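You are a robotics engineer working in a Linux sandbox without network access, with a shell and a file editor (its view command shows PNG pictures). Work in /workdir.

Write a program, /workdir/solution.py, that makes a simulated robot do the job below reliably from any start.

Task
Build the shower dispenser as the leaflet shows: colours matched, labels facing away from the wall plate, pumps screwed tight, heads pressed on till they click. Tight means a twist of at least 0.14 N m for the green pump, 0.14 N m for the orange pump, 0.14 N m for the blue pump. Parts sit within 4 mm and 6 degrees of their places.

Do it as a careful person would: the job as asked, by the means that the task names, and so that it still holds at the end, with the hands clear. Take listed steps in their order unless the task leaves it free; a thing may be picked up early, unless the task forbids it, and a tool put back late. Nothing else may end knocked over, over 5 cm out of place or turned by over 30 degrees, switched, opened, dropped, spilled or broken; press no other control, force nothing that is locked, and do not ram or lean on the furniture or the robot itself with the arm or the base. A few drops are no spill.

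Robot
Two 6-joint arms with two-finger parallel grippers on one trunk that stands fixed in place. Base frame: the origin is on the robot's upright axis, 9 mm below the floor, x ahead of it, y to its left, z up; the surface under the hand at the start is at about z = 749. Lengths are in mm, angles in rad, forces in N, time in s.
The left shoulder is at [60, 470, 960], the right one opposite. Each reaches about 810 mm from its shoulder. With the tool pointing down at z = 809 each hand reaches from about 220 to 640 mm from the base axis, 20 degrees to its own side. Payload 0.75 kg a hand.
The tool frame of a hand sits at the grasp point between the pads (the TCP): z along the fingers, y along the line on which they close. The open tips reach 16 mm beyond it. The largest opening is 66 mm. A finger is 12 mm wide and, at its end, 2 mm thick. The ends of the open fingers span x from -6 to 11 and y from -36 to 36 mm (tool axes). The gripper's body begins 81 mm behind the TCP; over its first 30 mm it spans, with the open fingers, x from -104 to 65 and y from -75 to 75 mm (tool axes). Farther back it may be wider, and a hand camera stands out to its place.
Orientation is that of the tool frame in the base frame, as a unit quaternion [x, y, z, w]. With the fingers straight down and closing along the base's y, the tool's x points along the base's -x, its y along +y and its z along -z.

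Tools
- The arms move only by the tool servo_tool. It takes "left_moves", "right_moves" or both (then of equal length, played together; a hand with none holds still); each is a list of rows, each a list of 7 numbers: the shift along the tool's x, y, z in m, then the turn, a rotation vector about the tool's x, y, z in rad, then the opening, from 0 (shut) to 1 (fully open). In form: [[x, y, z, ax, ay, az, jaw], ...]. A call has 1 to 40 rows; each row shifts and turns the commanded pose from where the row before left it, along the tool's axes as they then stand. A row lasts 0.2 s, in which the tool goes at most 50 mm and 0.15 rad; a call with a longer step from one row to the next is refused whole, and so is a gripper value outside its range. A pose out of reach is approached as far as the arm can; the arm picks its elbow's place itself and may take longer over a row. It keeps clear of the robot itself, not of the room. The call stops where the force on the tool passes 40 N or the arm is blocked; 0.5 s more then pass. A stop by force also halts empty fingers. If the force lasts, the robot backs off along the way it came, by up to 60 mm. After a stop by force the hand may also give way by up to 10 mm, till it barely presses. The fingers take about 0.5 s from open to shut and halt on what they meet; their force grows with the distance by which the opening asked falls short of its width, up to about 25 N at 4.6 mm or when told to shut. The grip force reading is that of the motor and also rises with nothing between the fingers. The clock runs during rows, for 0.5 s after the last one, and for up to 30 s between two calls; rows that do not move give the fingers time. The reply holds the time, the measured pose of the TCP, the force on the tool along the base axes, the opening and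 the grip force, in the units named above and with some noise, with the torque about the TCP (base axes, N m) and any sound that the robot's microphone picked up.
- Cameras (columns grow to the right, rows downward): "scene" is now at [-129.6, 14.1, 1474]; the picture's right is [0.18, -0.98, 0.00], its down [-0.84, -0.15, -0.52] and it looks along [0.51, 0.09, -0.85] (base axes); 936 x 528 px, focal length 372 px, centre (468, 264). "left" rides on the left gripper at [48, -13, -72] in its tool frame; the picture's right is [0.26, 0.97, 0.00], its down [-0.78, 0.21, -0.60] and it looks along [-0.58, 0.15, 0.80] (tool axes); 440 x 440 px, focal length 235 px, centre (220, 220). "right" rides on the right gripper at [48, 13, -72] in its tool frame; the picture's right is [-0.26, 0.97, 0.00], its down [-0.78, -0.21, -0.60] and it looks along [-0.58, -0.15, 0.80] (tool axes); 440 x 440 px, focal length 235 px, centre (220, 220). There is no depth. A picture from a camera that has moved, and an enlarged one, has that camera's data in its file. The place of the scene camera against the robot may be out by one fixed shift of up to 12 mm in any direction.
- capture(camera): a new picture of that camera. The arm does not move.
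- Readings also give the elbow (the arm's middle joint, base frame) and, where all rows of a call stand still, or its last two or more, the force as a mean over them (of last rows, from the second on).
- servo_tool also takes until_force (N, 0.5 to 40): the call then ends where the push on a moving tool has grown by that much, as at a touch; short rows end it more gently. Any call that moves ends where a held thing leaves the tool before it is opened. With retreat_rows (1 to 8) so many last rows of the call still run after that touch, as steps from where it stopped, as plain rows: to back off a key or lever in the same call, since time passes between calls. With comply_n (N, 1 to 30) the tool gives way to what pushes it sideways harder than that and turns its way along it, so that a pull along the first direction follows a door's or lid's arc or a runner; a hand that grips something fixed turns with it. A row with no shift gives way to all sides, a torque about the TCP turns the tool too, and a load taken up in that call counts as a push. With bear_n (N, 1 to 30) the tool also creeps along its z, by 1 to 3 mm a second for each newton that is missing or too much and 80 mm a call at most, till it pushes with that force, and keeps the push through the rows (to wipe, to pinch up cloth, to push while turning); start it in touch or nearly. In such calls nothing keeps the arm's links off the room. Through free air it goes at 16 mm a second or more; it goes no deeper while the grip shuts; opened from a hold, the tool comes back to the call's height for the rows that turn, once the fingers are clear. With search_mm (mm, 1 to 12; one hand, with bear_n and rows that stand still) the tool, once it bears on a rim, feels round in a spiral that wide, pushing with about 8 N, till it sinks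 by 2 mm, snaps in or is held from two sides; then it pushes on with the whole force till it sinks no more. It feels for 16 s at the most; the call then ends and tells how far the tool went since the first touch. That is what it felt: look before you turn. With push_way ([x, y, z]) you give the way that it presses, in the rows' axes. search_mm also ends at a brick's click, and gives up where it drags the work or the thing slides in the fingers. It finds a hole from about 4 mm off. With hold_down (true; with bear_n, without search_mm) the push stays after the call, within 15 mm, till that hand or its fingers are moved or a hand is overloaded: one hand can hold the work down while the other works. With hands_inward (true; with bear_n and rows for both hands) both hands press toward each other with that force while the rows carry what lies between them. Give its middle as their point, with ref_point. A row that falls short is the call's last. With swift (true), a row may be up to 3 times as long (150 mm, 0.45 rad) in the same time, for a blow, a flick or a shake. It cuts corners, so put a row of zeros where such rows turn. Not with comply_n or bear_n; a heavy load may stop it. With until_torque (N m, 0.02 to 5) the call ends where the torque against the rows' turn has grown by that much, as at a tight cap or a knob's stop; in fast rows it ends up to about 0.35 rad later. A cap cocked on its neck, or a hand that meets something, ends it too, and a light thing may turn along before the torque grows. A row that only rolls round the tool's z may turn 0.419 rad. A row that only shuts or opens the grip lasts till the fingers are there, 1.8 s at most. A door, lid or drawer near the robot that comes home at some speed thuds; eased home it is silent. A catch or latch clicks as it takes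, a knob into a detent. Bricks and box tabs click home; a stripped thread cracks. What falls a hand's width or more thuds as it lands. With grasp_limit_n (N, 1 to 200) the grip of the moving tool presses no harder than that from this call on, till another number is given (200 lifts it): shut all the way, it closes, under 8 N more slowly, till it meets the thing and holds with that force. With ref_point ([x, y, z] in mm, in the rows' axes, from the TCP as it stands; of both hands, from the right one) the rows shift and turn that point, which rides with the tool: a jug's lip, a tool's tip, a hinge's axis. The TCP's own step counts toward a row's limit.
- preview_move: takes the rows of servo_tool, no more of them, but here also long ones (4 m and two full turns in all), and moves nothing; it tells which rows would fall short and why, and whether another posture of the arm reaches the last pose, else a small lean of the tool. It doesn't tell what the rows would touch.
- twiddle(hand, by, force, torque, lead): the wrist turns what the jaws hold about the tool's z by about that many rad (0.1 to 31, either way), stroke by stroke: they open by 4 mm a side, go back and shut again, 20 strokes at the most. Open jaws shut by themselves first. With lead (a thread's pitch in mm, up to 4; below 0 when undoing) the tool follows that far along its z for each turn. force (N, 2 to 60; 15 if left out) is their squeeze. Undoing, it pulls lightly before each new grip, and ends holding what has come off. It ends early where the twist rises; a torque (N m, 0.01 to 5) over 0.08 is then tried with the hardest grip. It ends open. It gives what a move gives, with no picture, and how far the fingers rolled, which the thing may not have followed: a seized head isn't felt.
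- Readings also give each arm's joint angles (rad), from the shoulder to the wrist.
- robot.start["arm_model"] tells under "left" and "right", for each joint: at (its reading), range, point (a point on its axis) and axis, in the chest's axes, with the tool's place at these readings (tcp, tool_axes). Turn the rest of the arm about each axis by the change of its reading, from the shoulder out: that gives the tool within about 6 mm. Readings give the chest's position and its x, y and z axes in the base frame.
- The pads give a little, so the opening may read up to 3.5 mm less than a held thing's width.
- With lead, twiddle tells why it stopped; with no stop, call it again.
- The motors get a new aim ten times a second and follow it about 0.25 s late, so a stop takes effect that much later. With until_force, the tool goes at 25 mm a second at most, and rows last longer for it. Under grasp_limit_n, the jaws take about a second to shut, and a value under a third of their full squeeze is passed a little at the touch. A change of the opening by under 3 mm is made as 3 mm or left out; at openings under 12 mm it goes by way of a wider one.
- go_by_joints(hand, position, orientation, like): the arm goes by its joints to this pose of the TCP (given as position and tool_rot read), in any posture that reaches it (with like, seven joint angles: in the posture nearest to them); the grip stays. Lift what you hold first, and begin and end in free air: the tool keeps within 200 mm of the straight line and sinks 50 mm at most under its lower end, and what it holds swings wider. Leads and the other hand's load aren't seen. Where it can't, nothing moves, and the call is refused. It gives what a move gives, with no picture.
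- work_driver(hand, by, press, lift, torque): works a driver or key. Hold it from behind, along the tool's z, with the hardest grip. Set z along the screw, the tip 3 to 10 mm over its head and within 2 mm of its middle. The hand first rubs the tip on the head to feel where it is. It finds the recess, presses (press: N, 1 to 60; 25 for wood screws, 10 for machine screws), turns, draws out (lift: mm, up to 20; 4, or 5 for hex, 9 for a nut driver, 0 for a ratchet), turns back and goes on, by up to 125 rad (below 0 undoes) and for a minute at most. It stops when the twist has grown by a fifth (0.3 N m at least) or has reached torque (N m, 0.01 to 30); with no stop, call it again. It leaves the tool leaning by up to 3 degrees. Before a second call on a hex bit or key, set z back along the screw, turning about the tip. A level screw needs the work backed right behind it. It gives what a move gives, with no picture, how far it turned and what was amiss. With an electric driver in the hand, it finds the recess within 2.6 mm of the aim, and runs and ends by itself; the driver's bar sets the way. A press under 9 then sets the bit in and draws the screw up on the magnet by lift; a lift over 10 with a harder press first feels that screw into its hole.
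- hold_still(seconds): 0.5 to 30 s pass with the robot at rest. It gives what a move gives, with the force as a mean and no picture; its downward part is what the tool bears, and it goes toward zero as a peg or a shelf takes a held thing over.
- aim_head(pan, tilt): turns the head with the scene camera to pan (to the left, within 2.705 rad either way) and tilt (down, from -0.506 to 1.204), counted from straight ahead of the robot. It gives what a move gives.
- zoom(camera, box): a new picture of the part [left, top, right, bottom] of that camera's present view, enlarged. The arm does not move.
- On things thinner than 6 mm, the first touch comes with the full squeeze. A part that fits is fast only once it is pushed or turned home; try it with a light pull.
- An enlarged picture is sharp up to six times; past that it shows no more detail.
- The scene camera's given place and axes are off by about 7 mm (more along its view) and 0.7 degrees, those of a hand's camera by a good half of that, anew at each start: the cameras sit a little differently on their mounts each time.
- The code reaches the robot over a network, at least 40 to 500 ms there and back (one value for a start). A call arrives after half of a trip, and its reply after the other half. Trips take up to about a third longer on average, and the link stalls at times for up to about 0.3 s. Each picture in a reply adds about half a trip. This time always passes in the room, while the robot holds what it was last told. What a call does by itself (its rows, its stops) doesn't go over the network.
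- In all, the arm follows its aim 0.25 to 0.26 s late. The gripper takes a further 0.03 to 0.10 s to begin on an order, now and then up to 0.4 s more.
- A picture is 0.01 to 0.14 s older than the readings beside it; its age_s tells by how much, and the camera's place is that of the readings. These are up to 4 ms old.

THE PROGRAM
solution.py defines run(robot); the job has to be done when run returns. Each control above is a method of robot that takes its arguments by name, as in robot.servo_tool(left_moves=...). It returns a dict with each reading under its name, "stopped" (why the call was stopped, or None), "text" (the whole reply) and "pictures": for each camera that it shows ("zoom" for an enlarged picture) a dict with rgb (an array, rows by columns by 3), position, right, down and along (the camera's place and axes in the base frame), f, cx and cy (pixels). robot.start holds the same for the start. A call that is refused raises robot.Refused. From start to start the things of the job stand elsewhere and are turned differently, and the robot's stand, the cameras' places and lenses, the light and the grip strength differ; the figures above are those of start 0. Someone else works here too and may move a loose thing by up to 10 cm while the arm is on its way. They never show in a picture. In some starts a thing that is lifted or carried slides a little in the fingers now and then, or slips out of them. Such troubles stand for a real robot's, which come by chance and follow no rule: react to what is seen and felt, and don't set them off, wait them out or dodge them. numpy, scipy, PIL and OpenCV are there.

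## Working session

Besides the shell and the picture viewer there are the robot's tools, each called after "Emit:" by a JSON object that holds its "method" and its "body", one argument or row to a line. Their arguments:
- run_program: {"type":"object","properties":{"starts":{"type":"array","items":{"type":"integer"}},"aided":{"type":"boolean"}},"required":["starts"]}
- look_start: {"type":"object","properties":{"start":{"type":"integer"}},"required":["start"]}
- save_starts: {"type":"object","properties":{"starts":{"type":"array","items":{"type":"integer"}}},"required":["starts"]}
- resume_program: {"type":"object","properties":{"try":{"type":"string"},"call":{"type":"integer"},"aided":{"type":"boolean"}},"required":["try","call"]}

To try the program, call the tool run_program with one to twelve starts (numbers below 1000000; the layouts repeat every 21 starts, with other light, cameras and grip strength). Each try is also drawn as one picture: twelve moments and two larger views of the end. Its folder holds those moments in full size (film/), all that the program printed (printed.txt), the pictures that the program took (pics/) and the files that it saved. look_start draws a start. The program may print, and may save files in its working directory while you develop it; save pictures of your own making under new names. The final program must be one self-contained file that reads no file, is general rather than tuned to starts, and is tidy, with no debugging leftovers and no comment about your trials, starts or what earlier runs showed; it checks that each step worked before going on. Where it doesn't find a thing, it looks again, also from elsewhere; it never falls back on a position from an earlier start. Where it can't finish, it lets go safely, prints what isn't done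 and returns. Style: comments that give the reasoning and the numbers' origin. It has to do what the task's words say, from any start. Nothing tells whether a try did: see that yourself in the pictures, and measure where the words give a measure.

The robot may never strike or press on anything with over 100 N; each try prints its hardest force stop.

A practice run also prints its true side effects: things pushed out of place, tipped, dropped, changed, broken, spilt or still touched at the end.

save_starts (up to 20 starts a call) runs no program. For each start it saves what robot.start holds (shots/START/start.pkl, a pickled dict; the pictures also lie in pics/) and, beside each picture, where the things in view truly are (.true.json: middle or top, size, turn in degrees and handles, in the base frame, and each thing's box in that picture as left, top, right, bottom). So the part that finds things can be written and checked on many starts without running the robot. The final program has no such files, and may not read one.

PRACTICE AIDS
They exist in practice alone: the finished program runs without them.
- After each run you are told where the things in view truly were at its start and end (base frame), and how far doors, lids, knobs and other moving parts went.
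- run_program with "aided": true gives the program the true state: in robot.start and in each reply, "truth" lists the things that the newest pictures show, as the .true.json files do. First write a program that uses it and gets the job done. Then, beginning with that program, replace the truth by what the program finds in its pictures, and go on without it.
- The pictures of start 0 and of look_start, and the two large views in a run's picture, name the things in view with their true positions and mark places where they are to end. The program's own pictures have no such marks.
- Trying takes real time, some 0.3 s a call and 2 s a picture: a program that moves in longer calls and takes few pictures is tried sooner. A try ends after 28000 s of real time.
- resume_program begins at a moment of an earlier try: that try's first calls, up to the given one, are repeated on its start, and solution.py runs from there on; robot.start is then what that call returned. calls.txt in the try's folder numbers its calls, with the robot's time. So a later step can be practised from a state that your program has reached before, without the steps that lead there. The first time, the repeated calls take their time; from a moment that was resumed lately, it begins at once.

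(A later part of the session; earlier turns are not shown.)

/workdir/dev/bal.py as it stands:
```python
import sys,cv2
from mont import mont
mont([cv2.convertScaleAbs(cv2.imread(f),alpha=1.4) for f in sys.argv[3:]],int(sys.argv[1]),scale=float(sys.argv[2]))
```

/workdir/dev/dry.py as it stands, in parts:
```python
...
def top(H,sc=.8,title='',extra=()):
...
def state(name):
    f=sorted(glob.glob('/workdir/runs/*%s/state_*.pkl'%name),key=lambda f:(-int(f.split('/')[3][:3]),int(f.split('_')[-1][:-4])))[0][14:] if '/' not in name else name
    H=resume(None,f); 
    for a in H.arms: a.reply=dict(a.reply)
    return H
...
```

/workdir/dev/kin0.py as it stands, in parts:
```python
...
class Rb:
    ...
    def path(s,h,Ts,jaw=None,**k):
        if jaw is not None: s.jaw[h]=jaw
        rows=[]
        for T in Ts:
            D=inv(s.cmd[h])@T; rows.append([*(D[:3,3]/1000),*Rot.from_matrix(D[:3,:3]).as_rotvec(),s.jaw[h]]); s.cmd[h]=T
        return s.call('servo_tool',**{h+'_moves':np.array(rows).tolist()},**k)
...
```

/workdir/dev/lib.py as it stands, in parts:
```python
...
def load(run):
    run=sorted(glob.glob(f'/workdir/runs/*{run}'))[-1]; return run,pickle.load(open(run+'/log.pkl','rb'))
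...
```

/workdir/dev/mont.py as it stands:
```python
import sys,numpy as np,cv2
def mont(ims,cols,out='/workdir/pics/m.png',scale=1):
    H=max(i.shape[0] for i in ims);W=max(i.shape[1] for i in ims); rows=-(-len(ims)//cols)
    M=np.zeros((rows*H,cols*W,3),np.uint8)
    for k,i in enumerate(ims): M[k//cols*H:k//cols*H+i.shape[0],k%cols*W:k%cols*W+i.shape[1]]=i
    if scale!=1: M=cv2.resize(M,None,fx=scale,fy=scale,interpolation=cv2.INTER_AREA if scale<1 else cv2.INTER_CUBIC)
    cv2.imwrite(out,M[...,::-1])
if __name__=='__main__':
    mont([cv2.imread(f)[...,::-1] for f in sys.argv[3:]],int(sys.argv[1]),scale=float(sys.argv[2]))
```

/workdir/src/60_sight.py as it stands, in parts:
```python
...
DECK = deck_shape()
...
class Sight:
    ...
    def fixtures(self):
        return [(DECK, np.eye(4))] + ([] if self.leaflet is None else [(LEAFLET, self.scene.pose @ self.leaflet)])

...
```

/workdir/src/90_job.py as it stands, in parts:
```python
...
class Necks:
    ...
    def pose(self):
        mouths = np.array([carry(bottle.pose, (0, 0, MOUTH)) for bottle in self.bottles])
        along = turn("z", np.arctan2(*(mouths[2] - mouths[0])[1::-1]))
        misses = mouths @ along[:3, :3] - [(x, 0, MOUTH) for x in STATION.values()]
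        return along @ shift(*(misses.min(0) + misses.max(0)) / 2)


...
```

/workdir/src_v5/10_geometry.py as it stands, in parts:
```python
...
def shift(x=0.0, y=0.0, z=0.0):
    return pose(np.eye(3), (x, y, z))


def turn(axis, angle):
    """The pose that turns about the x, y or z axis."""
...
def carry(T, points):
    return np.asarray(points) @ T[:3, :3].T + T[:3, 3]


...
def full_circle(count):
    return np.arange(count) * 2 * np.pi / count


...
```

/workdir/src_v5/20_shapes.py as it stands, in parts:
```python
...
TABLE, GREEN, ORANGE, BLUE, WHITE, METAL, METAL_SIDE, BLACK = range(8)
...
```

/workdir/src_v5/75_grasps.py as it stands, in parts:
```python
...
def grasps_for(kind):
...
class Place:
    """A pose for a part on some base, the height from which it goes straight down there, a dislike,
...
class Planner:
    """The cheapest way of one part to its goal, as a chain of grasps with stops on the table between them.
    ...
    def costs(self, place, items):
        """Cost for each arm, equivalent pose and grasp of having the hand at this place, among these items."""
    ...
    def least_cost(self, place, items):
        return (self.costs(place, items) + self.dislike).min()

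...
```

Emit:
{"method": "run_program", "body": {
  "starts": [22,25,26,27,28,31],
  "aided": true
}}

```text
start 22: the program ran to its end; ended at 1370 s after 816 calls; force stops 0; side effects: none; picture: runs/047_start22/film.png
truly, at the start (base frame, mm): dispenser bracket middle [586.0, -101.0, 781.0], turned 116.0 degrees; shampoo bottle middle [567.0, 359.0, 819.0], turned -20.0 degrees; green collar middle [632.0, 240.0, 751.0], turned -168.0 degrees; conditioner bottle middle [548.0, 80.0, 819.0], turned 163.0 degrees; orange collar middle [400.0, 301.0, 751.0], turned -175.0 degrees; body wash bottle middle [451.0, 124.0, 819.0], turned -92.0 degrees; blue collar middle [309.0, 330.0, 751.0], turned 23.0 degrees; neck plate middle [304.0, 81.0, 754.0], turned -86.0 degrees; green pump middle [375.0, -308.0, 758.0], turned 152.0 degrees; green pump head middle [465.0, -212.0, 755.0], turned -39.0 degrees; orange pump middle [365.0, -185.0, 758.0], turned -89.0 degrees; orange pump head middle [455.0, -275.0, 755.0], turned 73.0 degrees; blue pump middle [330.0, -367.0, 758.0], turned 133.0 degrees; blue pump head middle [406.0, -26.0, 755.0], turned 151.0 degrees
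truly, at the end (base frame, mm): dispenser bracket middle [320.0, 127.0, 781.0], turned 90.0 degrees; shampoo bottle middle [322.0, 53.0, 823.0], turned 90.0 degrees; green collar middle [322.0, 53.0, 874.0], turned 137.0 degrees; conditioner bottle middle [321.0, 128.0, 823.0], turned 90.0 degrees; orange collar middle [321.0, 127.0, 874.0], turned -81.0 degrees; body wash bottle middle [321.0, 203.0, 823.0], turned 90.0 degrees; blue collar middle [320.0, 203.0, 874.0], turned 126.0 degrees; neck plate middle [321.0, 129.0, 861.0], turned -90.0 degrees; green pump middle [322.0, 53.0, 843.0], turned -30.0 degrees; green pump head middle [334.0, 53.0, 919.0], turned 92.0 degrees; orange pump middle [321.0, 128.0, 843.0], turned 74.0 degrees; orange pump head middle [262.0, 536.0, 755.0], turned 59.0 degrees; blue pump middle [321.0, 203.0, 843.0], turned -113.0 degrees; blue pump head middle [406.0, -26.0, 755.0], turned 151.0 degrees
Trying to put the neck plate on: the plate has left the fingers
Trying to press the orange head on: the orange head is not at its place
Trying to press the orange head on: the orange head does not sit right
Trying to press the orange head on: the orange head is not on its pump
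Trying to press the orange head on: no grasp takes the orange head to its place
Trying to press the orange head on: no grasp takes the orange head to its place
Trying to press the orange head on: no grasp takes the orange head to its place
Trying to press the orange head on: no grasp takes the orange head to its place
Trying to press the orange head on: no grasp takes the orange head to its place
Trying to press the orange head on: no grasp takes the orange head to its place
Not done: press the orange head on, press the blue head on

start 25: the program ran to its end; ended at 1323 s after 710 calls; force stops 0; side effects: none; picture: runs/047_start25/film.png
truly, at the start (base frame, mm): dispenser bracket middle [475.0, -60.0, 769.0], turned 1.0 degrees; shampoo bottle middle [317.0, 155.0, 807.0], turned -155.0 degrees; green collar middle [505.0, -179.0, 739.0], turned -7.0 degrees; conditioner bottle middle [406.0, 153.0, 807.0], turned 103.0 degrees; orange collar middle [566.0, 38.0, 739.0], turned -86.0 degrees; body wash bottle middle [372.0, 57.0, 807.0], turned -108.0 degrees; blue collar middle [493.0, 267.0, 739.0], turned 118.0 degrees; neck plate middle [367.0, -225.0, 742.0], turned -129.0 degrees; green pump middle [411.0, -592.0, 746.0], turned -169.0 degrees; green pump head middle [323.0, -520.0, 743.0], turned 158.0 degrees; orange pump middle [511.0, -194.0, 748.0], turned -27.0 degrees; blue pump middle [320.0, -536.0, 755.0], turned -69.0 degrees; blue pump head middle [501.0, -245.0, 743.0], turned 112.0 degrees
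truly, at the end (base frame, mm): dispenser bracket middle [320.0, -148.0, 769.0], turned -105.0 degrees; shampoo bottle middle [338.0, -75.0, 811.0], turned -105.0 degrees; green collar middle [337.0, -76.0, 862.0], turned -6.0 degrees; conditioner bottle middle [319.0, -148.0, 811.0], turned -105.0 degrees; orange collar middle [318.0, -147.0, 862.0], turned -103.0 degrees; body wash bottle middle [299.0, -220.0, 811.0], turned -106.0 degrees; blue collar middle [298.0, -220.0, 862.0], turned 29.0 degrees; neck plate middle [318.0, -148.0, 849.0], turned -105.0 degrees; green pump middle [338.0, -75.0, 832.0], turned -28.0 degrees; green pump head middle [326.0, -73.0, 907.0], turned -105.0 degrees; orange pump middle [319.0, -148.0, 832.0], turned -37.0 degrees; orange pump head middle [308.0, -145.0, 907.0], turned -105.0 degrees; blue pump middle [299.0, -220.0, 832.0], turned -41.0 degrees; blue pump head middle [288.0, -217.0, 907.0], turned -105.0 degrees
The dispenser is built.

start 26: the program ran to its end; ended at 1568 s after 908 calls; force stops 0; side effects: none; picture: runs/047_start26/film.png
truly, at the start (base frame, mm): dispenser bracket middle [400.0, 127.0, 767.0], turned 148.0 degrees; shampoo bottle middle [582.0, 125.0, 804.0], turned 141.0 degrees; green collar middle [598.0, 265.0, 736.0], turned -168.0 degrees; conditioner bottle middle [569.0, 468.0, 804.0], turned -14.0 degrees; orange collar middle [309.0, 450.0, 736.0], turned -38.0 degrees; body wash bottle middle [387.0, 565.0, 804.0], turned -153.0 degrees; blue collar middle [388.0, 306.0, 736.0], turned 55.0 degrees; neck plate middle [420.0, -124.0, 740.0], turned 10.0 degrees; green pump middle [539.0, -438.0, 744.0], turned 157.0 degrees; green pump head middle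 [417.0, -381.0, 741.0], turned 25.0 degrees; orange pump middle [383.0, -166.0, 750.0], turned -112.0 degrees; orange pump head middle [360.0, -16.0, 741.0], turned 97.0 degrees; blue pump middle [483.0, -402.0, 744.0], turned 126.0 degrees; blue pump head middle [554.0, -336.0, 741.0], turned 120.0 degrees
truly, at the end (base frame, mm): dispenser bracket middle [416.0, 145.0, 767.0], turned 25.0 degrees; shampoo bottle middle [350.0, 111.0, 808.0], turned 26.0 degrees; green collar middle [350.0, 110.0, 860.0], turned 97.0 degrees; conditioner bottle middle [417.0, 143.0, 808.0], turned 25.0 degrees; orange collar middle [417.0, 143.0, 859.0], turned -119.0 degrees; body wash bottle middle [485.0, 175.0, 808.0], turned 25.0 degrees; blue collar middle [485.0, 175.0, 859.0], turned -101.0 degrees; neck plate middle [417.0, 142.0, 847.0], turned 26.0 degrees; green pump middle [350.0, 111.0, 829.0], turned -121.0 degrees; green pump head middle [355.0, 101.0, 906.0], turned 26.0 degrees; orange pump middle [417.0, 143.0, 829.0], turned -162.0 degrees; orange pump head middle [422.0, 132.0, 905.0], turned 24.0 degrees; blue pump middle [485.0, 175.0, 829.0], turned 80.0 degrees; blue pump head middle [490.0, 165.0, 905.0], turned 26.0 degrees
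Trying to put the blue pump in: the blue pump does not go in
Trying to screw the green pump tight: the dispenser has turned along
The dispenser is built.

start 27: the program ran to its end; ended at 527 s after 312 calls; force stops 1, the hardest at 42 N; side effects: none; picture: runs/047_start27/film.png
truly, at the start (base frame, mm): dispenser bracket middle [381.0, -89.0, 765.0], turned 84.0 degrees; shampoo bottle middle [568.0, 443.0, 803.0], turned 81.0 degrees; green collar middle [344.0, 302.0, 735.0], turned -141.0 degrees; conditioner bottle middle [249.0, 367.0, 803.0], turned -113.0 degrees; orange collar middle [519.0, 199.0, 735.0], turned 139.0 degrees; body wash bottle middle [488.0, 102.0, 803.0], turned 176.0 degrees; blue collar middle [476.0, -25.0, 735.0], turned 174.0 degrees; neck plate middle [241.0, 124.0, 738.0], turned 85.0 degrees; green pump middle [293.0, -125.0, 742.0], turned 137.0 degrees; green pump head middle [335.0, -275.0, 739.0], turned 13.0 degrees; orange pump middle [408.0, -414.0, 742.0], turned -47.0 degrees; orange pump head middle [357.0, -412.0, 739.0], turned 91.0 degrees; blue pump middle [582.0, -288.0, 742.0], turned 157.0 degrees; blue pump head middle [331.0, 117.0, 739.0], turned 95.0 degrees
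truly, at the end (base frame, mm): dispenser bracket middle [477.0, 357.0, 765.0], turned -30.0 degrees; shampoo bottle middle [411.0, 392.0, 807.0], turned -29.0 degrees; green collar middle [344.0, 302.0, 735.0], turned -141.0 degrees; conditioner bottle middle [476.0, 354.0, 807.0], turned -30.0 degrees; orange collar middle [519.0, 199.0, 735.0], turned 139.0 degrees; body wash bottle middle [541.0, 317.0, 807.0], turned -30.0 degrees; blue collar middle [476.0, -25.0, 735.0], turned 174.0 degrees; neck plate middle [241.0, 124.0, 738.0], turned 85.0 degrees; green pump middle [293.0, -125.0, 742.0], turned 137.0 degrees; green pump head middle [335.0, -275.0, 739.0], turned 13.0 degrees; orange pump middle [408.0, -414.0, 742.0], turned -47.0 degrees; orange pump head middle [357.0, -412.0, 739.0], turned 91.0 degrees; blue pump middle [582.0, -288.0, 742.0], turned 157.0 degrees; blue pump head middle [331.0, 117.0, 739.0], turned 95.0 degrees
Trying to put the green bottle in: the left arm was stopped: stopped in row 4 (left hand): the force on the tool passed its limit at 42 N (the readings are from after the stop); the commanded pose is now the measured one
Trying to put the neck plate on: no grasp takes the plate to its place
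Trying to put the neck plate on: no grasp takes the plate to its place
Trying to put the neck plate on: no grasp takes the plate to its place
Trying to put the neck plate on: no grasp takes the plate to its place
Trying to put the neck plate on: no grasp takes the plate to its place
Trying to put the neck plate on: no grasp takes the plate to its place
Trying to put the neck plate on: no grasp takes the plate to its place
Trying to put the neck plate on: no grasp takes the plate to its place
Trying to put the neck plate on: no grasp takes the plate to its place
Not done: put the neck plate on, put the green collar on, put the orange collar on, put the blue collar on, put the green pump in, put the orange pump in, put the blue pump in, screw the green pump tight, screw the orange pump tight, screw the blue pump tight, press the green head on, press the orange head on, press the blue head on

start 28: the program ran to its end; ended at 1491 s after 809 calls; force stops 0; side effects: none; picture: runs/047_start28/film.png
truly, at the start (base frame, mm): dispenser bracket middle [450.0, -45.0, 772.0], turned -89.0 degrees; shampoo bottle middle [508.0, 161.0, 810.0], turned -53.0 degrees; green collar middle [423.0, 128.0, 742.0], turned -14.0 degrees; conditioner bottle middle [483.0, 272.0, 810.0], turned 104.0 degrees; orange collar middle [612.0, 338.0, 742.0], turned 8.0 degrees; body wash bottle middle [584.0, -87.0, 810.0], turned -90.0 degrees; blue collar middle [354.0, 245.0, 742.0], turned 107.0 degrees; neck plate middle [308.0, 49.0, 745.0], turned 91.0 degrees; green pump middle [577.0, -371.0, 749.0], turned -133.0 degrees; green pump head middle [366.0, -341.0, 746.0], turned 45.0 degrees; orange pump middle [304.0, -384.0, 749.0], turned 1.0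 degrees; orange pump head middle [260.0, -148.0, 746.0], turned 162.0 degrees; blue pump middle [266.0, -69.0, 749.0], turned -147.0 degrees; blue pump head middle [581.0, -198.0, 746.0], turned 14.0 degrees
truly, at the end (base frame, mm): dispenser bracket middle [391.0, -202.0, 772.0], turned 59.0 degrees; shampoo bottle middle [354.0, -267.0, 814.0], turned 58.0 degrees; green collar middle [354.0, -267.0, 865.0], turned -136.0 degrees; conditioner bottle middle [394.0, -203.0, 814.0], turned 59.0 degrees; orange collar middle [393.0, -203.0, 865.0], turned -121.0 degrees; body wash bottle middle [432.0, -139.0, 814.0], turned 58.0 degrees; blue collar middle [431.0, -138.0, 865.0], turned 176.0 degrees; neck plate middle [393.0, -203.0, 852.0], turned -121.0 degrees; green pump middle [354.0, -267.0, 834.0], turned -85.0 degrees; green pump head middle [364.0, -273.0, 910.0], turned 60.0 degrees; orange pump middle [394.0, -203.0, 834.0], turned 120.0 degrees; orange pump head middle [404.0, -209.0, 910.0], turned 59.0 degrees; blue pump middle [432.0, -139.0, 834.0], turned 138.0 degrees; blue pump head middle [442.0, -145.0, 910.0], turned 60.0 degrees
Trying to put the orange collar on: the fingers missed the orange collar
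Trying to put the green pump in: the green pump has slipped
The dispenser is built.

start 31: the program ran to its end; ended at 1385 s after 719 calls; force stops 6, the hardest at 40 N; side effects: none; picture: runs/047_start31/film.png
truly, at the start (base frame, mm): dispenser bracket middle [521.0, -9.0, 768.0], turned 95.0 degrees; shampoo bottle middle [400.0, 151.0, 805.0], turned -11.0 degrees; green collar middle [317.0, 305.0, 737.0], turned 167.0 degrees; conditioner bottle middle [349.0, 54.0, 805.0], turned 67.0 degrees; orange collar middle [574.0, 252.0, 737.0], turned -3.0 degrees; body wash bottle middle [428.0, -76.0, 805.0], turned 161.0 degrees; blue collar middle [445.0, 238.0, 737.0], turned 145.0 degrees; neck plate middle [328.0, -253.0, 741.0], turned -172.0 degrees; green pump middle [386.0, -411.0, 744.0], turned 162.0 degrees; green pump head middle [295.0, -367.0, 742.0], turned 145.0 degrees; orange pump middle [306.0, -542.0, 745.0], turned -81.0 degrees; orange pump head middle [422.0, -595.0, 742.0], turned -94.0 degrees; blue pump middle [590.0, -264.0, 744.0], turned 127.0 degrees
truly, at the end (base frame, mm): dispenser bracket middle [288.0, -159.0, 768.0], turned 85.0 degrees; shampoo bottle middle [282.0, -234.0, 809.0], turned 84.0 degrees; green collar middle [282.0, -235.0, 860.0], turned 15.0 degrees; conditioner bottle middle [290.0, -160.0, 809.0], turned 83.0 degrees; orange collar middle [290.0, -160.0, 860.0], turned 2.0 degrees; body wash bottle middle [298.0, -84.0, 809.0], turned 85.0 degrees; blue collar middle [298.0, -85.0, 860.0], turned -54.0 degrees; neck plate middle [290.0, -160.0, 848.0], turned -96.0 degrees; green pump middle [282.0, -234.0, 830.0], turned -29.0 degrees; green pump head middle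 [294.0, -236.0, 905.0], turned 85.0 degrees; orange pump middle [290.0, -160.0, 830.0], turned -64.0 degrees; orange pump head middle [301.0, -161.0, 905.0], turned 84.0 degrees; blue pump middle [298.0, -84.0, 830.0], turned 40.0 degrees; blue pump head middle [309.0, -85.0, 905.0], turned 84.0 degrees
Trying to stand the bracket within reach: the left arm was stopped: stopped in row 13 (left hand): the force on the tool passed its limit at 40 N (the readings are from after the stop); the commanded pose is now the measured one
Trying to press the blue head on: the blue head has moved
The dispenser is built.
```

```bash
cd /workdir && n=$(grep "STAGE press the green" runs/047_start22/trace.txt | awk '{print $1}'); awk -v n=$n '$1>=n && $1<=n+125' runs/047_start22/trace.txt | grep -v "   mv" | cut -c1-190 | head -90
```

```text
646  1079   look l br:0.12 br:0.36 pl:0.84 gpu:0.73 opu:0.74 gco:0.80 oco:0.82 ghe:0.83 bhe:0.69
646  1079   SPOUT green head 1.6 [-0.1  0.1 29.3]
646  1079 STAGE press the green head on cpu 81
646  1079  plan orange head right w 22 at [ 431.2 -279.5  759.3] tilt 40 q [ 0.6  0.5  2.3 -2.6  0.4 -0.2] cost 3.0
650  1095   look r ohe:0.85
650  1095  plan orange head right w 22 at [ 431.1 -279.2  759.5] tilt 40 q [ 0.6  0.5  2.3 -2.6  0.4 -0.2] cost 2.4
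653  1099   look r ohe:0.80
656  1103  gripped orange head 20.5 of 22 force 33.0
658  1105   look r ohe:0.88 in hand [-0.7 -0.3  1.  -0.5 -0.2  0.6]
658  1105  bring orange head GOAL [319.7 123.8 911.4] 90
662  1113   look r br:0.36 pl:0.73 bpu:0.78 bco:0.81 ghe:0.82 ohe:0.82 bhe:0.85 opu:0.81 in hand [-1.1 -0.1  1.3 -0.4  0.4  0.4]
663  1113   look r br:0.60 pl:0.71 opu:0.80 bco:0.82 ohe:0.74 ohe:0.75 in hand [-0.7 -0.2  1.3 -0.5 -0.2  0.3]
669  1122   FEED orange head [ 0.7  0.9 -1.3] 0.5 depth 1.3 0 elbow 0.96
670  1126   STIR orange head [ 1.3 -0.1 -4.2] 0.5 depth 4.2 0 elbow 0.96
671  1127   DOWN [ 0.9 -0.   3.8]
674  1130   look r br:0.65 pl:0.55 bpu:0.81 oco:0.79 bco:0.80 bhe:0.86 ohe:0.25!19 ohe:0.09 LOST ['ohe']
675  1130   look r br:0.67 pl:0.65 opu:0.65 bpu:0.64 oco:0.79 bco:0.79 ohe:0.04 ohe:0.22 LOST ['ohe']
679  1148   look l pl:0.56 opu:0.52 bpu:0.59 oco:0.79 ghe:0.85 bhe:0.64 ohe:0.02 ohe:0.01 LOST ['ohe']
680  1148   look l pl:0.48 opu:0.58 gco:0.11 oco:0.79 ghe:0.85 bhe:0.63 ohe:0.10!27 ohe:0.12!13 LOST ['ohe']
682  1153   look l gbo:0.35 gbo:0.39 pl:0.68 gpu:0.35 gpu:0.38 opu:0.14 opu:0.15 bpu:0.61 gco:0.67 oco:0.61 bco:0.37 bco:0.42 ghe:0.56 ohe:0.14!25 ohe:0.09!15 LOST ['opu', 'ohe']
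683  1153   look l gbo:0.29!15 gbo:0.08 pl:0.52 gpu:0.50 opu:0.30 opu:0.12 gco:0.52 oco:0.41 oco:0.40 ghe:0.64 ohe:0.10!22 ohe:0.10 LOST ['ohe']
685  1156   look l gbo:0.30!18 gbo:0.16 pl:0.60 gpu:0.42 gpu:0.48 opu:0.17 opu:0.17 bpu:0.63 gco:0.59 oco:0.50 bco:0.50 ghe:0.59 ohe:0.24 ohe:0.06 LOST ['opu', 'ohe']
686  1156   look l gbo:0.24!16 gbo:0.24 pl:0.50 gpu:0.55 opu:0.26 opu:0.27 gco:0.56 oco:0.36 oco:0.37 ghe:0.65 ohe:0.07 ohe:0.08 LOST ['gbo', 'ohe']
688  1163   look l pl:0.58 opu:0.59 oco:0.79 ghe:0.82 bhe:0.31 bhe:0.33 ohe:0.20!14 ohe:0.16 LOST ['ohe']
689  1163   look l pl:0.46 opu:0.54 gco:0.35 gco:0.35 oco:0.78 ghe:0.85 bhe:0.36 bhe:0.36 ohe:0.00 ohe:0.08 LOST ['ohe']
692  1178   look r br:0.39 br:0.37 pl:0.69 opu:0.64 bpu:0.70 gco:0.64 oco:0.77 ghe:0.75 ohe:0.13 ohe:0.14 LOST ['ohe']
693  1178   look r bbo:0.15 br:0.47 pl:0.48 opu:0.65 bpu:0.72 oco:0.77 ohe:0.06 ohe:0.13 LOST ['ohe']
693  1178 SETBACK the orange head is not at its place ['fit_head', 'fit']
693  1178 STAGE setback cpu 94
700  1187   look s br:0.64 pl:0.85 gpu:0.83 opu:0.78 bpu:0.82 gco:0.83 oco:0.83 bco:0.82 ghe:0.85 ohe:0.25 ohe:0.28 bhe:0.84
702  1199   look l pl:0.60 opu:0.54 bpu:0.73 oco:0.75 ghe:0.84 bhe:0.53 ohe:0.10!16 ohe:0.14 LOST ['ohe']
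703  1199   look l pl:0.46!36 pl:0.49 opu:0.45!24 opu:0.58 oco:0.78 ghe:0.85 bhe:0.53!41 bhe:0.56 ohe:0.12!59 ohe:0.12!20 LOST ['ohe']
706  1212   look r pl:0.31 pl:0.34 opu:0.67 bpu:0.46 oco:0.62 ghe:0.84 ohe:0.10!19 ohe:0.25!15 LOST ['ohe']
707  1212   look r pl:0.40 pl:0.40 opu:0.76 bpu:0.55 oco:0.64 ohe:0.04!19 ohe:0.07!15 LOST ['ohe']
709  1218   look r br:0.18 br:0.27 pl:0.75 gpu:0.84 opu:0.79 bpu:0.78 gco:0.81 oco:0.83 bco:0.81 ghe:0.84 ohe:0.13 ohe:0.21 LOST ['ohe']
710  1218   look r opu:0.79 bpu:0.80 oco:0.65 bco:0.71 ohe:0.07 ohe:0.09 LOST ['ohe']
712  1220   look r pl:0.73 gpu:0.83 opu:0.79 bpu:0.81 gco:0.80 oco:0.83 bco:0.82 ghe:0.84 ohe:0.10!15 ohe:0.15 LOST ['ohe']
713  1220   look r opu:0.78 bpu:0.82 oco:0.64 bco:0.69 ohe:0.17!22 ohe:0.08!16 LOST ['ohe']
716  1232   look l br:0.59 pl:0.63 gpu:0.24 gpu:0.13 opu:0.31 opu:0.34 bpu:0.74 gco:0.00 oco:0.72 ghe:0.83 bhe:0.69 ohe:0.46!14 ohe:0.26!13 LOST ['gpu']
716  1232   RESULT orange head [  5.    3.2 -26.7   4.2   8.    3.7]
716  1232 SETBACK the orange head does not sit right ['fit_head', 'fit']
716  1232 STAGE setback cpu 107
723  1238   look s br:0.62 pl:0.83 gpu:0.82 opu:0.74 bpu:0.83 gco:0.83 oco:0.83 bco:0.81 ghe:0.87 ohe:0.17!17 ohe:0.48 bhe:0.84!16
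725  1247   look l br:0.34 br:0.34 pl:0.79 gpu:0.68 opu:0.68 bpu:0.72 gco:0.79 oco:0.81 bco:0.81 ghe:0.80 ohe:0.49!13 ohe:0.44
726  1247   look l br:0.32!18 br:0.25 pl:0.63!34 pl:0.66 opu:0.05 opu:0.54 oco:0.64!119 oco:0.74 bco:0.80 ohe:0.33!21 ohe:0.47
728  1252   look l br:0.63 pl:0.72 opu:0.56 bpu:0.81 gco:0.78 oco:0.69 bco:0.82 bhe:0.81 ohe:0.46 ohe:0.40
728  1252   SPOUT orange head 9.7 [-7.7 -4.6  8.6]
734  1263    < servo_tool None ['heard: thud']
739  1270   look l br:0.40!15 br:0.38 pl:0.45 gpu:0.17!27 gpu:0.35 opu:0.62!59 opu:0.66 bpu:0.74 gco:0.81 oco:0.81 bco:0.80 ghe:0.58 ohe:0.14 ohe:0.24 LOST ['ohe']
740  1270   look l br:0.60 pl:0.82 opu:0.77 oco:0.81 bco:0.81 ohe:0.11 ohe:0.20 LOST ['ohe']
742  1275   look l br:0.55!13 pl:0.65!26 pl:0.74 gpu:0.78 opu:0.69 bpu:0.80!13 gco:0.75 oco:0.69 bco:0.66 bhe:0.70 ohe:0.42!23 ohe:0.31
743  1275   look l br:0.41!19 br:0.47 pl:0.77 gpu:0.58 opu:0.72 gco:0.81 oco:0.80 bhe:0.72 ohe:0.23 ohe:0.33
745  1280   look l gbo:0.28 gbo:0.17 obo:0.37 obo:0.38 br:0.31!18 br:0.43 pl:0.79 gpu:0.48 opu:0.57 bpu:0.69 gco:0.69 oco:0.71 ghe:0.51 bhe:0.73 ohe:0.41!15 ohe:0.44
746  1280   look l gbo:0.26!30 gbo:0.11 obo:0.40 obo:0.16 pl:0.76 gpu:0.47 opu:0.62 gco:0.65 oco:0.50 ohe:0.28 ohe:0.39 LOST ['gbo']
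748  1287   look l gbo:0.17 gbo:0.06 br:0.47 pl:0.71 gpu:0.79 opu:0.60 bpu:0.78 gco:0.60 oco:0.57 bco:0.73 ghe:0.86 bhe:0.81 ohe:0.32 ohe:0.24 LOST ['gbo']
749  1287   look l br:0.28 br:0.47 pl:0.82 opu:0.62 gco:0.58 oco:0.44 bco:0.80 ohe:0.23 ohe:0.10 LOST ['ohe']
749  1287 SETBACK the orange head is not on its pump ['fit_head', 'look_down_on']
749  1287 STAGE setback cpu 124
756  1295   look s br:0.68 pl:0.73 gpu:0.82 opu:0.73 bpu:0.82 gco:0.83 oco:0.83 bco:0.81 ghe:0.83 ohe:0.14 ohe:0.46 bhe:0.83 +ohe:0.83
758  1306   look l ohe:0.79
759  1306 SETBACK no grasp takes the orange head to its place ['fit_head', 'fit', 'bring', 'pick', 'choose_grasp', 'cheapest']
759  1306 STAGE setback cpu 130
766  1311   look s +ohe:0.75 br:0.68 pl:0.80 gpu:0.81 opu:0.83 bpu:0.82 gco:0.83 oco:0.83 bco:0.81 ghe:0.83 ohe:0.70 bhe:0.83
768  1319   look l ohe:0.61
769  1319 SETBACK no grasp takes the orange head to its place ['fit_head', 'fit', 'bring', 'pick', 'choose_grasp', 'cheapest']
769  1319 STAGE setback cpu 135
```

```bash
cd /workdir && awk '$1>=658 && $1<=674' runs/047_start22/trace.txt | cut -c1-170 | grep -v look; python3 - <<'EOF'
import pickle
L=pickle.load(open('/workdir/runs/047_start22/log.pkl','rb'))['log']
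last=None
for i,(n,k,r) in enumerate(L):
    if i>655:
        t=[(t['centre'],t.get('turn_deg',t.get('yaw'))) for t in r.get('truth',[]) or [] if t['name']=='orange pump head']
        if t and t!=last: print(i+1,t); last=t
print([t for t in L[674][2]['truth'] if t['name']=='orange pump head'])
EOF
python3 dev/bal.py 4 1 runs/047_start22/bal/66[23].png runs/047_start22/bal/67[45].png runs/047_start22/bal/6{79,80}.png runs/047_start22/bal/70{7,9}.png
```

```text
658  1105  bring orange head GOAL [319.7 123.8 911.4] 90
659  1110     mv r   [311. 126. 964.] miss [-0.7 -0.8 -0. ] [ 0 -6 11  0 -5  5] F [ -5 -22  -4] op 20.5
660  1111     mv r   [311. 127. 952.] miss [-0.9  0.3  1.3] [ 0 -1 -4  6  4 -9] F [0 3 4] op 20.5
661  1113     mv r   [286.  99. 954.] miss [ 2.1 -0.3 -0.6] [-2  5 -7 -3  6  9] F [ 5 22  0] op 20.5
664  1117     mv r   [313. 127. 944.] miss [ 0.5  0.4 -0.4] [-2 -2  5  2 -9 -7] F [0 3 4] op 20.5
665  1118     mv r   [313. 125. 934.] miss [ 0.5 -1.  -2.7] [-1  1  6 -4 -2  7] F [-1 -3  3] op 20.5
666  1119     mv r   [311. 127. 935.] miss [-1.3  0.  -1.4] [ 2  0  4 -2 -1  1] F [2 8 4] op 20.5
667  1120     mv r   [311. 127. 935.] miss [-1.2 -0.1 -0.3] [  1  -1   0   6   2 -10] F [ -5 -15   0] op 20.5
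668  1121     mv r   [312. 128. 936.] miss [0.2 1.  1.2] [ 1  2 -7 -2  2  8] F [1 4 3] op 20.5
669  1122     mv r T [313. 128. 933.] miss [0.9 0.9 5.9] [ 1 -6 -3 -8 -1  5] F [1 4 5] op 20.5
669  1122   FEED orange head [ 0.7  0.9 -1.3] 0.5 depth 1.3 0 elbow 0.96
670  1126     mv r T [313. 127. 929.] miss [ 1.1 -0.1  2.2] [-1 -2 -2 -1  1 -8] F [0 3 4] op 20.5
670  1126   STIR orange head [ 1.3 -0.1 -4.2] 0.5 depth 4.2 0 elbow 0.96
671  1127     mv r T [313. 127. 934.] miss [0.7 0.3 4.3] [  0  -2  -8   0   7 -10] F [ 2  8 -6] op 20.5
671  1127   DOWN [ 0.9 -0.   3.8]
673  1130     mv r   [ 292.  114. 1011.] miss [0.4 0.5 4.6] [ 0 -5 -3 -3 -2 -2] F [ 1  3 -8] op 33.4
657 [([456.0, -274.0, 791.0], 73.0)]
659 [([333.0, 127.0, 958.0], 90.0)]
660 [([332.0, 129.0, 946.0], 91.0)]
661 [([307.0, 100.0, 948.0], 90.0)]
662 [([307.0, 99.0, 948.0], 90.0)]
664 [([334.0, 129.0, 938.0], 92.0)]
665 [([334.0, 127.0, 930.0], 91.0)]
666 [([333.0, 128.0, 929.0], 91.0)]
668 [([334.0, 129.0, 930.0], 91.0)]
669 [([334.0, 129.0, 927.0], 91.0)]
670 [([335.0, 128.0, 925.0], 91.0)]
671 [([335.0, 128.0, 928.0], 91.0)]
672 [([338.0, 130.0, 913.0], 101.0)]
673 [([339.0, 130.0, 910.0], 101.0)]
730 [([338.0, 128.0, 911.0], 102.0)]
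732 [([337.0, 128.0, 910.0], 102.0)]
733 [([336.0, 129.0, 910.0], 102.0)]
734 [([277.0, 515.0, 758.0], 106.0)]
735 [([262.0, 536.0, 755.0], 59.0)]
[{'name': 'orange pump head', 'centre': [339.0, 130.0, 910.0], 'size': [22.0, 45.0, 18.0], 'yaw': 101.0, 'tilt': 71, 'foot_top_z': [886.0, 935.0]}]
```

View /workdir/pics/m.png

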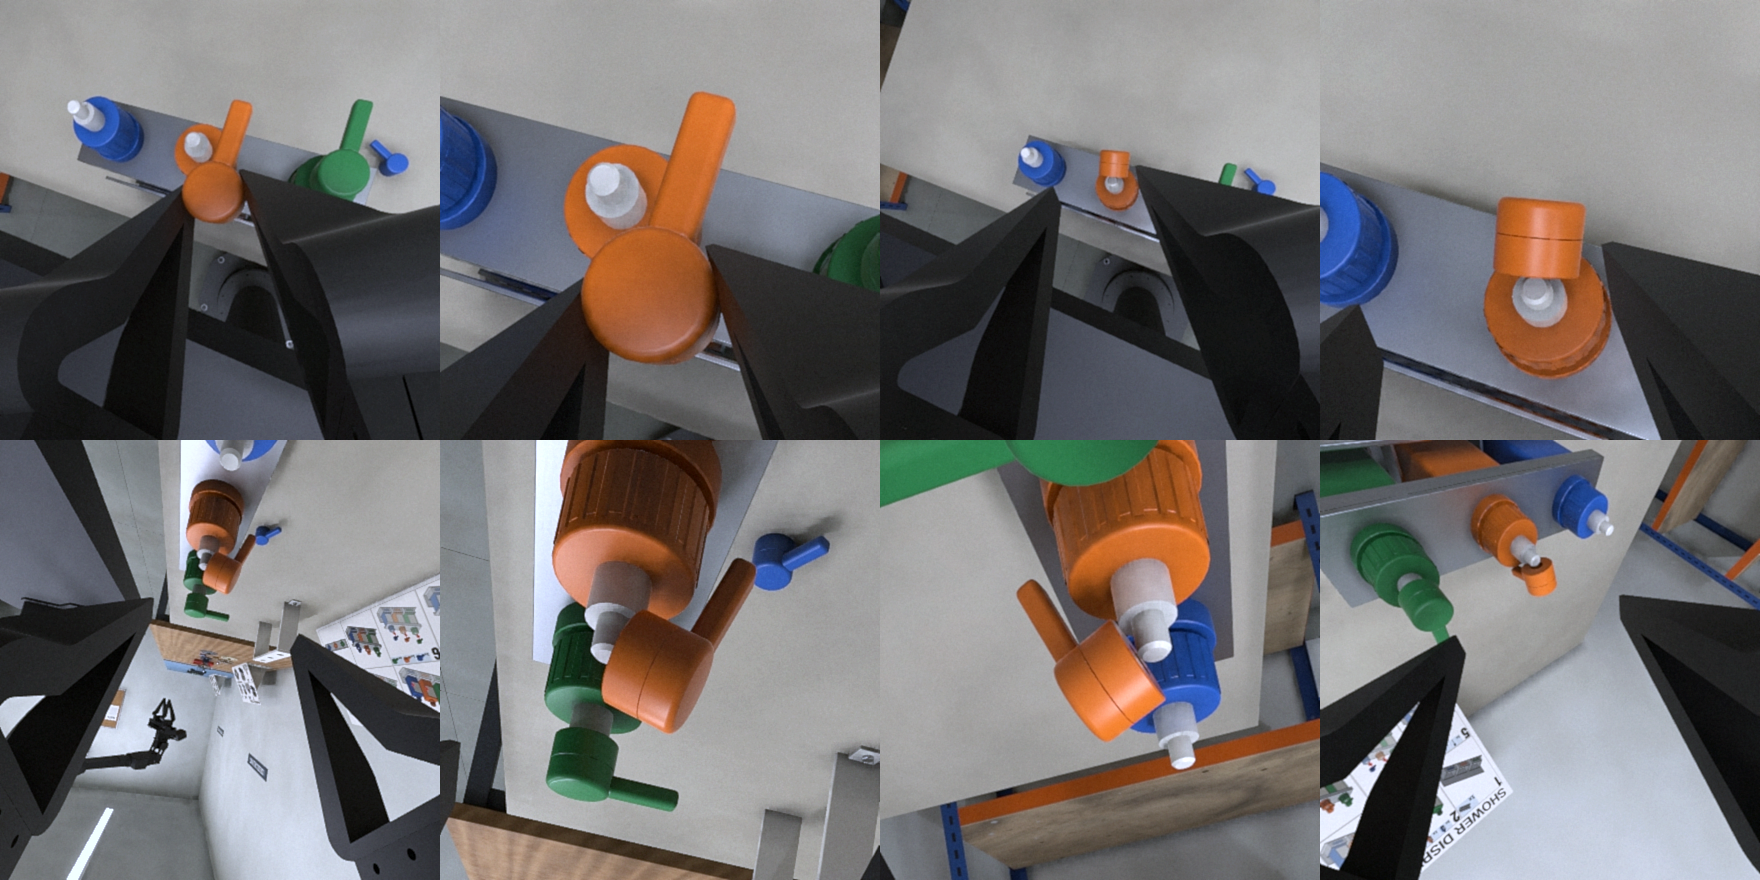

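```bash
cd /workdir/dev && ls ../runs/047_start27/state* | tail -12 | tr '\n' ' '; cat > /tmp/t.py <<'EOF'
import sys; sys.path.insert(0,'/workdir/dev')
from dry import *
ims=[]
f27=sorted(glob.glob('/workdir/runs/047_start27/state*'))[-4][14:]
for st,key in (('047_start22/state_759.pkl',('head',ORANGE)),(f27,('plate',METAL))):
    H=state(st); p=H.parts[key]; ims.append(top(H,.8,st))
    print(p.pose.round(2))
    P=Planner(H.room,p,H.destinations[p],grasps_for(p.kind)); here=Place(p,np.eye(4))
    print('free',P.costs(here,[]).min((1,2)),'deck',P.costs(here,H.sight.fixtures()).min((1,2)),'all',P.costs(here,P.items).min((1,2)),'goal',P.costs(H.destinations[p],P.items).min((1,2)),P.costs(H.destinations[p],[]).min((1,2)))
cv2.imwrite('/workdir/pics/m.png',np.vstack(ims)[...,::-1])
EOF
python3 /tmp/t.py; grep -n "def deck_shape" -A14 ../src/20_shapes.py; grep -n "def hand_balls" -A32 ../src/20_shapes.py
```

```text
../runs/047_start27/state_163.pkl ../runs/047_start27/state_186.pkl ../runs/047_start27/state_196.pkl ../runs/047_start27/state_212.pkl ../runs/047_start27/state_221.pkl ../runs/047_start27/state_238.pkl ../runs/047_start27/state_254.pkl ../runs/047_start27/state_263.pkl ../runs/047_start27/state_280.pkl ../runs/047_start27/state_289.pkl ../runs/047_start27/state_306.pkl ../runs/047_start27/state_312.pkl [[  0.2   0.9   0.5 261.4]
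 [  0.1   0.5  -0.9 549.8]
 [ -1.    0.2  -0.  755. ]
 [  0.    0.    0.    1. ]]
free [inf inf] deck [inf inf] all [inf inf] goal [0.  0.9] [0.  0.9]
[[ -0.1   1.    0.  242.4]
 [ -1.   -0.1  -0.  124.6]
 [ -0.   -0.    1.  728.1]
 [  0.    0.    0.    1. ]]
free [0.1 0.5] deck [inf inf] all [inf inf] goal [0.2 inf] [ 0. inf]
218:def deck_shape():
219-    """The robot's own slab, in the base frame, with the feet of its two arms."""
220-    s = Shape(50)
221-    s.box((-300, -602, 765), (172, 602, 835), BLACK)
222-    for y, (half, top) in itertools.product((-470, 470), ((102, 843), (60, 1000))):
223-        s.box((60 - half, y - half, 835), (60 + half, y + half, top), BLACK)
224-    return s.finish()
225-
226-
227-def block_shape(low, high, material):
228-    s = Shape(12)
229-    s.box(low, high, material)
230-    return s.finish()
231-
232-
234:def hand_balls(opening):
235-    """Balls (x, y, z, radius in the tool's frame) that cover the hand, with a margin that grows from the tips."""
236-    balls = [(x, y, -103, 31) for x in (-12, 12) for y in (-54, -18, 18, 54)]
237-    balls += [(54, -14, -80, 21), (54, 14, -80, 21), (-80, 0, -120, 39), (0, 0, -150, 40), (0, 0, -195, 42)]
238-    # A finger is a wedge, 12 x 2 at its tip and 62 x 24 at 64 mm behind it.
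239-    for back, across, side in itertools.product((1, 5, 10, 16, 23, 31, 40, 51, 64), np.linspace(-1, 1, 4), (-1, 1)):
240-        radius = 0.85 + 0.2 * back
241-        balls.append((TIP_SIDE + across * (5 + 0.25 * back), side * (opening / 2 + radius), TIP_REACH - back, radius))
242-    return np.array(balls, float)
```

View /workdir/pics/m.png

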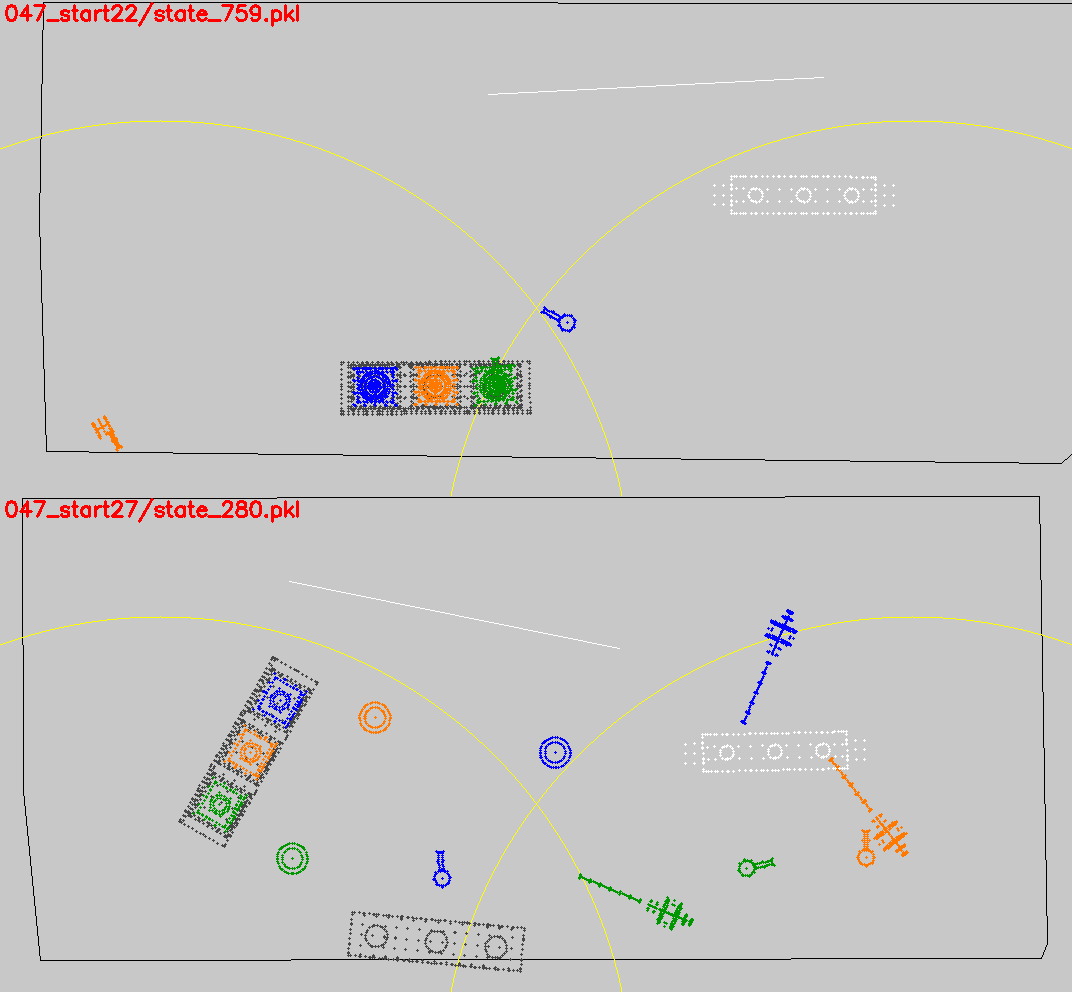

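```bash
cd /workdir/dev && sed -n 140,217p ../src/20_shapes.py; cat > /tmp/t.py <<'EOF'
import sys; sys.path.insert(0,'/workdir/dev')
from dry import *
H=state('047_start22/state_759.pkl')
for key in (('head',ORANGE),('collar',ORANGE),('pump',ORANGE),('bottle',ORANGE),('plate',METAL),('bracket',METAL)):
    p=H.parts[key]; P=Planner(H.room,p,None,grasps_for(p.kind))
    for i,rest in enumerate(p.rests):
        out=[]
        for x,y in ((210,200),(240,0),(240,200),(240,470),(300,470),(400,200),(500,0),(600,0),(650,0),(650,300)):
            p.holder=None; ok=[]
            for a in full_circle(16):
                p.local=H.table.pose@shift(x,y)@turn('z',a)@rest; p.local[:2,3]+=(x,y)-carry(p.local,p.anchor)[:2]
                ok.append(P.least_cost(Place(p,np.eye(4)),[(DECK,np.eye(4))])<25)
            out.append('%3.0f'%(100*np.mean(ok)))
        print('%8s'%key[0],i,*out)
EOF
python3 /tmp/t.py; cp /tmp/t.py reach.py
```

```text
        out[drums, :, 1] = -FAR
        return (np.linalg.norm(np.maximum(out, 0), axis=2) + np.minimum(out.max(2), 0)).min(0)


def bracket_shape():
    """The wall plate is on the +y side, so labels and spouts face -y in every part's own frame."""
    s = Shape(6)
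    s.box((-118, -32, 0), (118, 28.7, FLOOR), METAL, edges=False)
    s.box((-118, 28.7, 0), (118, 32, 70), METAL, edges=False)
    s.line((-118, -32, FLOOR), (118, -32, FLOOR))
    s.rectangle(-118, 28.7, 118, 32, 70)
    for x in (-118, 118):
        s.line((x, -32, FLOOR), (x, 28.7, FLOOR))
        s.line((x, 28.7, FLOOR), (x, 28.7, 70))
    for colour, x in STATION.items():
        for half_x, half_y, wall, z0, z1 in ((30.7, 27.5, 0.5, RIM, LIP), (30.05, 27.25, 2.9, FLOOR, RIM)):
            x0, x1, y0, y1 = x - half_x, x + half_x, POCKET_Y - half_y, POCKET_Y + half_y
            for a, b in (((x0, y0), (x1, y0 + wall)), ((x0, y1 - wall), (x1, y1)),
                         ((x0, y0), (x0 + wall, y1)), ((x1 - wall, y0), (x1, y1))):
                s.box((*a, z0), (*b, z1), METAL, edges=False)
            inset = wall if z1 == RIM else 0
            s.rectangle(x0 + inset, y0 + inset, x1 - inset, y1 - inset, z1)
        s.box((x - 20, y0 - 0.1, 10.5), (x + 20, y0, 22), colour)
    return s.finish()


def bottle_shape(colour):
    s = Shape(5)
    s.box((-26, -23, 0), (26, 23, SHOULDER), colour, rounding=4)
    s.drum(12, SHOULDER, MOUTH, colour, bore=8.1, rims=(False, True))
    s.box((-22.2, -23.1, 39), (22.2, -23, 106), WHITE)
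    return s.finish()


def plate_shape():
    s = Shape(6)
    for (x0, x1), x in zip(((-108, -37), (-37, 37), (37, 108)), STATION.values()):
        s.box((x0, -27, PLATE_UNDERSIDE), (x1, 27, PLATE_TOP), METAL, hole=(x, 13.45), edges=False)
    for y in (-27, 24.5):
        s.box((-108, y, 0), (108, y + 2.5, PLATE_UNDERSIDE), METAL, edges=False)
    s.rectangle(-108, -27, 108, 27, PLATE_TOP)
    return s.finish()


def collar_shape(colour):
    s = Shape(3)
    s.drum(19, 0, COLLAR_TOP, colour, bore=12.6)
    return s.finish()


def pump_shape(colour):
    s = Shape(3)
    s.drum(17.2, 0, CAP_TOP, colour, rounding=1)
    s.drum(7, CAP_TOP, NUT_TOP, WHITE)
    s.drum(3.95, NUT_TOP, STEM_TOP, WHITE, rounding=0.7, rims=(False, True))
    s.drum(6.85, -18, 0, WHITE, rims=(False, False))
    s.drum(2.2, TUBE_END, -31, WHITE, rounding=1, rims=(False, False))
    return s.finish()


def head_shape(colour):
    s = Shape(2.5)
    s.drum(10.9, 0, HEAD_TOP, colour, rounding=1.5)
    s.box((-3.9, -33.9, 11.8), (3.9, -9, 17.7), colour, rounding=1.5)
    return s.finish()


def rack_shape():
    s = Shape(7)
    for (x0, x1), x in zip(((-90, -30), (-30, 30), (30, 90)), (-60, 0, 60)):
        s.box((x0, -23, 121), (x1, 23, 127), WHITE, hole=(x, 8.7), edges=False)
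    for x, foot in ((-90, -112), (84, 90)):
        s.box((x, -23, 0), (x + 6, 23, 121), WHITE, edges=False)
        s.box((foot, -12, 0), (foot + 22, 12, 6), WHITE, edges=False)
    s.rectangle(-90, -23, 90, 23, 127)
    return s.finish()


    head 0 100 100 100 100 100 100 100  81   0 100
    head 1   0   0   0   0   0   0   0   0   0   0
    head 2   0   0   0   0   0   0   0   0   0   0
    head 3   0   0   0   0   0   0   0   0   0   0
  collar 0 100 100 100 100 100 100 100 100   0 100
    pump 0 100 100 100 100 100 100 100 100   0 100
  bottle 0 100 100 100 100 100 100 100 100 100 100
  bottle 1  56  75  75  75 100 100  94  75  56  75
  bottle 2  56  75  75  75 100 100  94  75  56  75
  bottle 3  56  75  75  75 100 100  94  75  56  75
  bottle 4  56  75  75  75 100 100  94  75  56  75
   plate 0  62 100 100 100 100 100 100  75  12  88
 bracket 0 100 100 100 100 100 100 100  94  69 100
```

```bash
cd /workdir && for r in 045_start12 045_start14 047_start22 047_start28; do echo $r; grep -v "None \['stops so far" runs/$r/trace.txt | grep -B7 -E "SETBACK.*(left the fingers|slipped)" | grep -v " look" | cut -c1-150; done
```

```text
045_start12
411   622     mv r   [393.   3. 780.] miss [ 0.5 -0.5 -0.6] [ 0  3 -5 -7  5  7] F [ -9 -10   4] op 46.6
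412   624     mv r T [393.   5. 773.] miss [1.3 0.3 0.9] [-1 -1 -1 -3 -3  0] F [ -7 -10   4] op 46.6
413   625  gripped blue pump 31.8 of 34 force 33.2
414   627    < servo_tool stopped in row 4 (right hand): the held thing left the tool; the commanded pose is now the measured one ['stopped in row 4 (
414   627     mv r   [392.   7. 807.] miss [-0.3  1.9 -0.4] [ 3  2 -3 -1 -5 -1] F [ 1  0 -1] op 0.0
415   628     mv r   [400.  -2. 857.] miss [ 2.7  3.9 12.3] [  0 -11 -19   1  11   2] F [ 2  2 -9] op 0.0
415   628 SETBACK the blue pump has left the fingers ['fit_pump', 'fit', 'bring', 'pick', '__exit__', 'venture', 'move']
045_start14
289   548     mv l   [705. 107. 883.] miss [-0.5 -0.   0.9] [  1  -4   2 -13   0  14] F [-15   8   6] op 36.8
290   550     mv l T [709. 104. 875.] miss [ 1.1 -0.2  0. ] [ 0  4 -6  7 -2 -2] F [-14   7   7] op 36.8
291   551  gripped green bottle 22.3 of 24 force 33.3
292   554    < servo_tool stopped in row 6 (left hand): the held thing left the tool; the commanded pose is now the measured one ['stops so far: 10, t
292   554     mv l   [709. 102. 912.] miss [ 0.6 -1.5  1.9] [  0   3  -7  23   2 -17] F [ 6 -2 -1] op 0.0
293   556     mv l   [680. 132. 951.] miss [ 1.  -1.6 16.7] [  2 -20  -4  12  -4 -10] F [19 -8 -8] op 0.0
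293   556 SETBACK the green bottle has left the fingers ['fit_bottle', 'fit', 'bring', 'pick', '__exit__', 'venture', 'move']
047_start22
177   284     mv l   [479. 445. 773.] miss [3.4 2.7 0.4] [ -4   3  -8 -10  -3  -1] F [-8  1  4] op 66.0
178   285     mv l T [475. 442. 766.] miss [-0.6 -1.1  1.5] [ 2 -5  3  1  1  0] F [1 0 4] op 66.0
179   286  gripped plate 53.7 of 54 force 32.4
180   288    < servo_tool stopped in row 4 (left hand): the held thing left the tool; the commanded pose is now the measured one ['stopped in row 4 (l
180   288     mv l   [474. 441. 800.] miss [-1.4 -1.5  0.8] [ 3 -5  7  1 -3  8] F [-4  0 -1] op 0.0
181   290     mv l   [479. 445. 843.] miss [ 3.1 -0.4  5.4] [  0 -15   4   0 -14   7] F [ 1  0 -7] op 0.0
181   290 SETBACK the plate has left the fingers ['fit_plate', 'fit', 'bring', 'pick', '__exit__', 'venture', 'move']
047_start28
385   712     mv r   [ 364. -275.  912.] miss [-0.5  0.5  0.5] [ 2  2 -3 -1  6 -4] F [3 0 2] op 31.5
386   714     mv r T [ 366. -275.  908.] miss [0.6 0.  5.6] [  0 -10   4  11  11  -9] F [-2  0 14] op 31.5
387   714   FEED green pump [ 0.6  0.4 -1. ] 1.2 depth 0.7 0 elbow 2.09
388   718     mv r T [ 367. -275.  908.] miss [1.5 0.6 5.5] [ 2 -7 -2 11 13 -6] F [-5  1 14] op 31.5
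390   721     mv r   [ 361. -278. 1051.] miss [-0.6 -0.  -0.6] [ -2  -8  10   0 -11   5] F [ 1  0 -8] op 31.5
390   721 SETBACK the green pump has slipped ['fit_pump', 'fit', 'feed', 'dip', 'check_grip']
```

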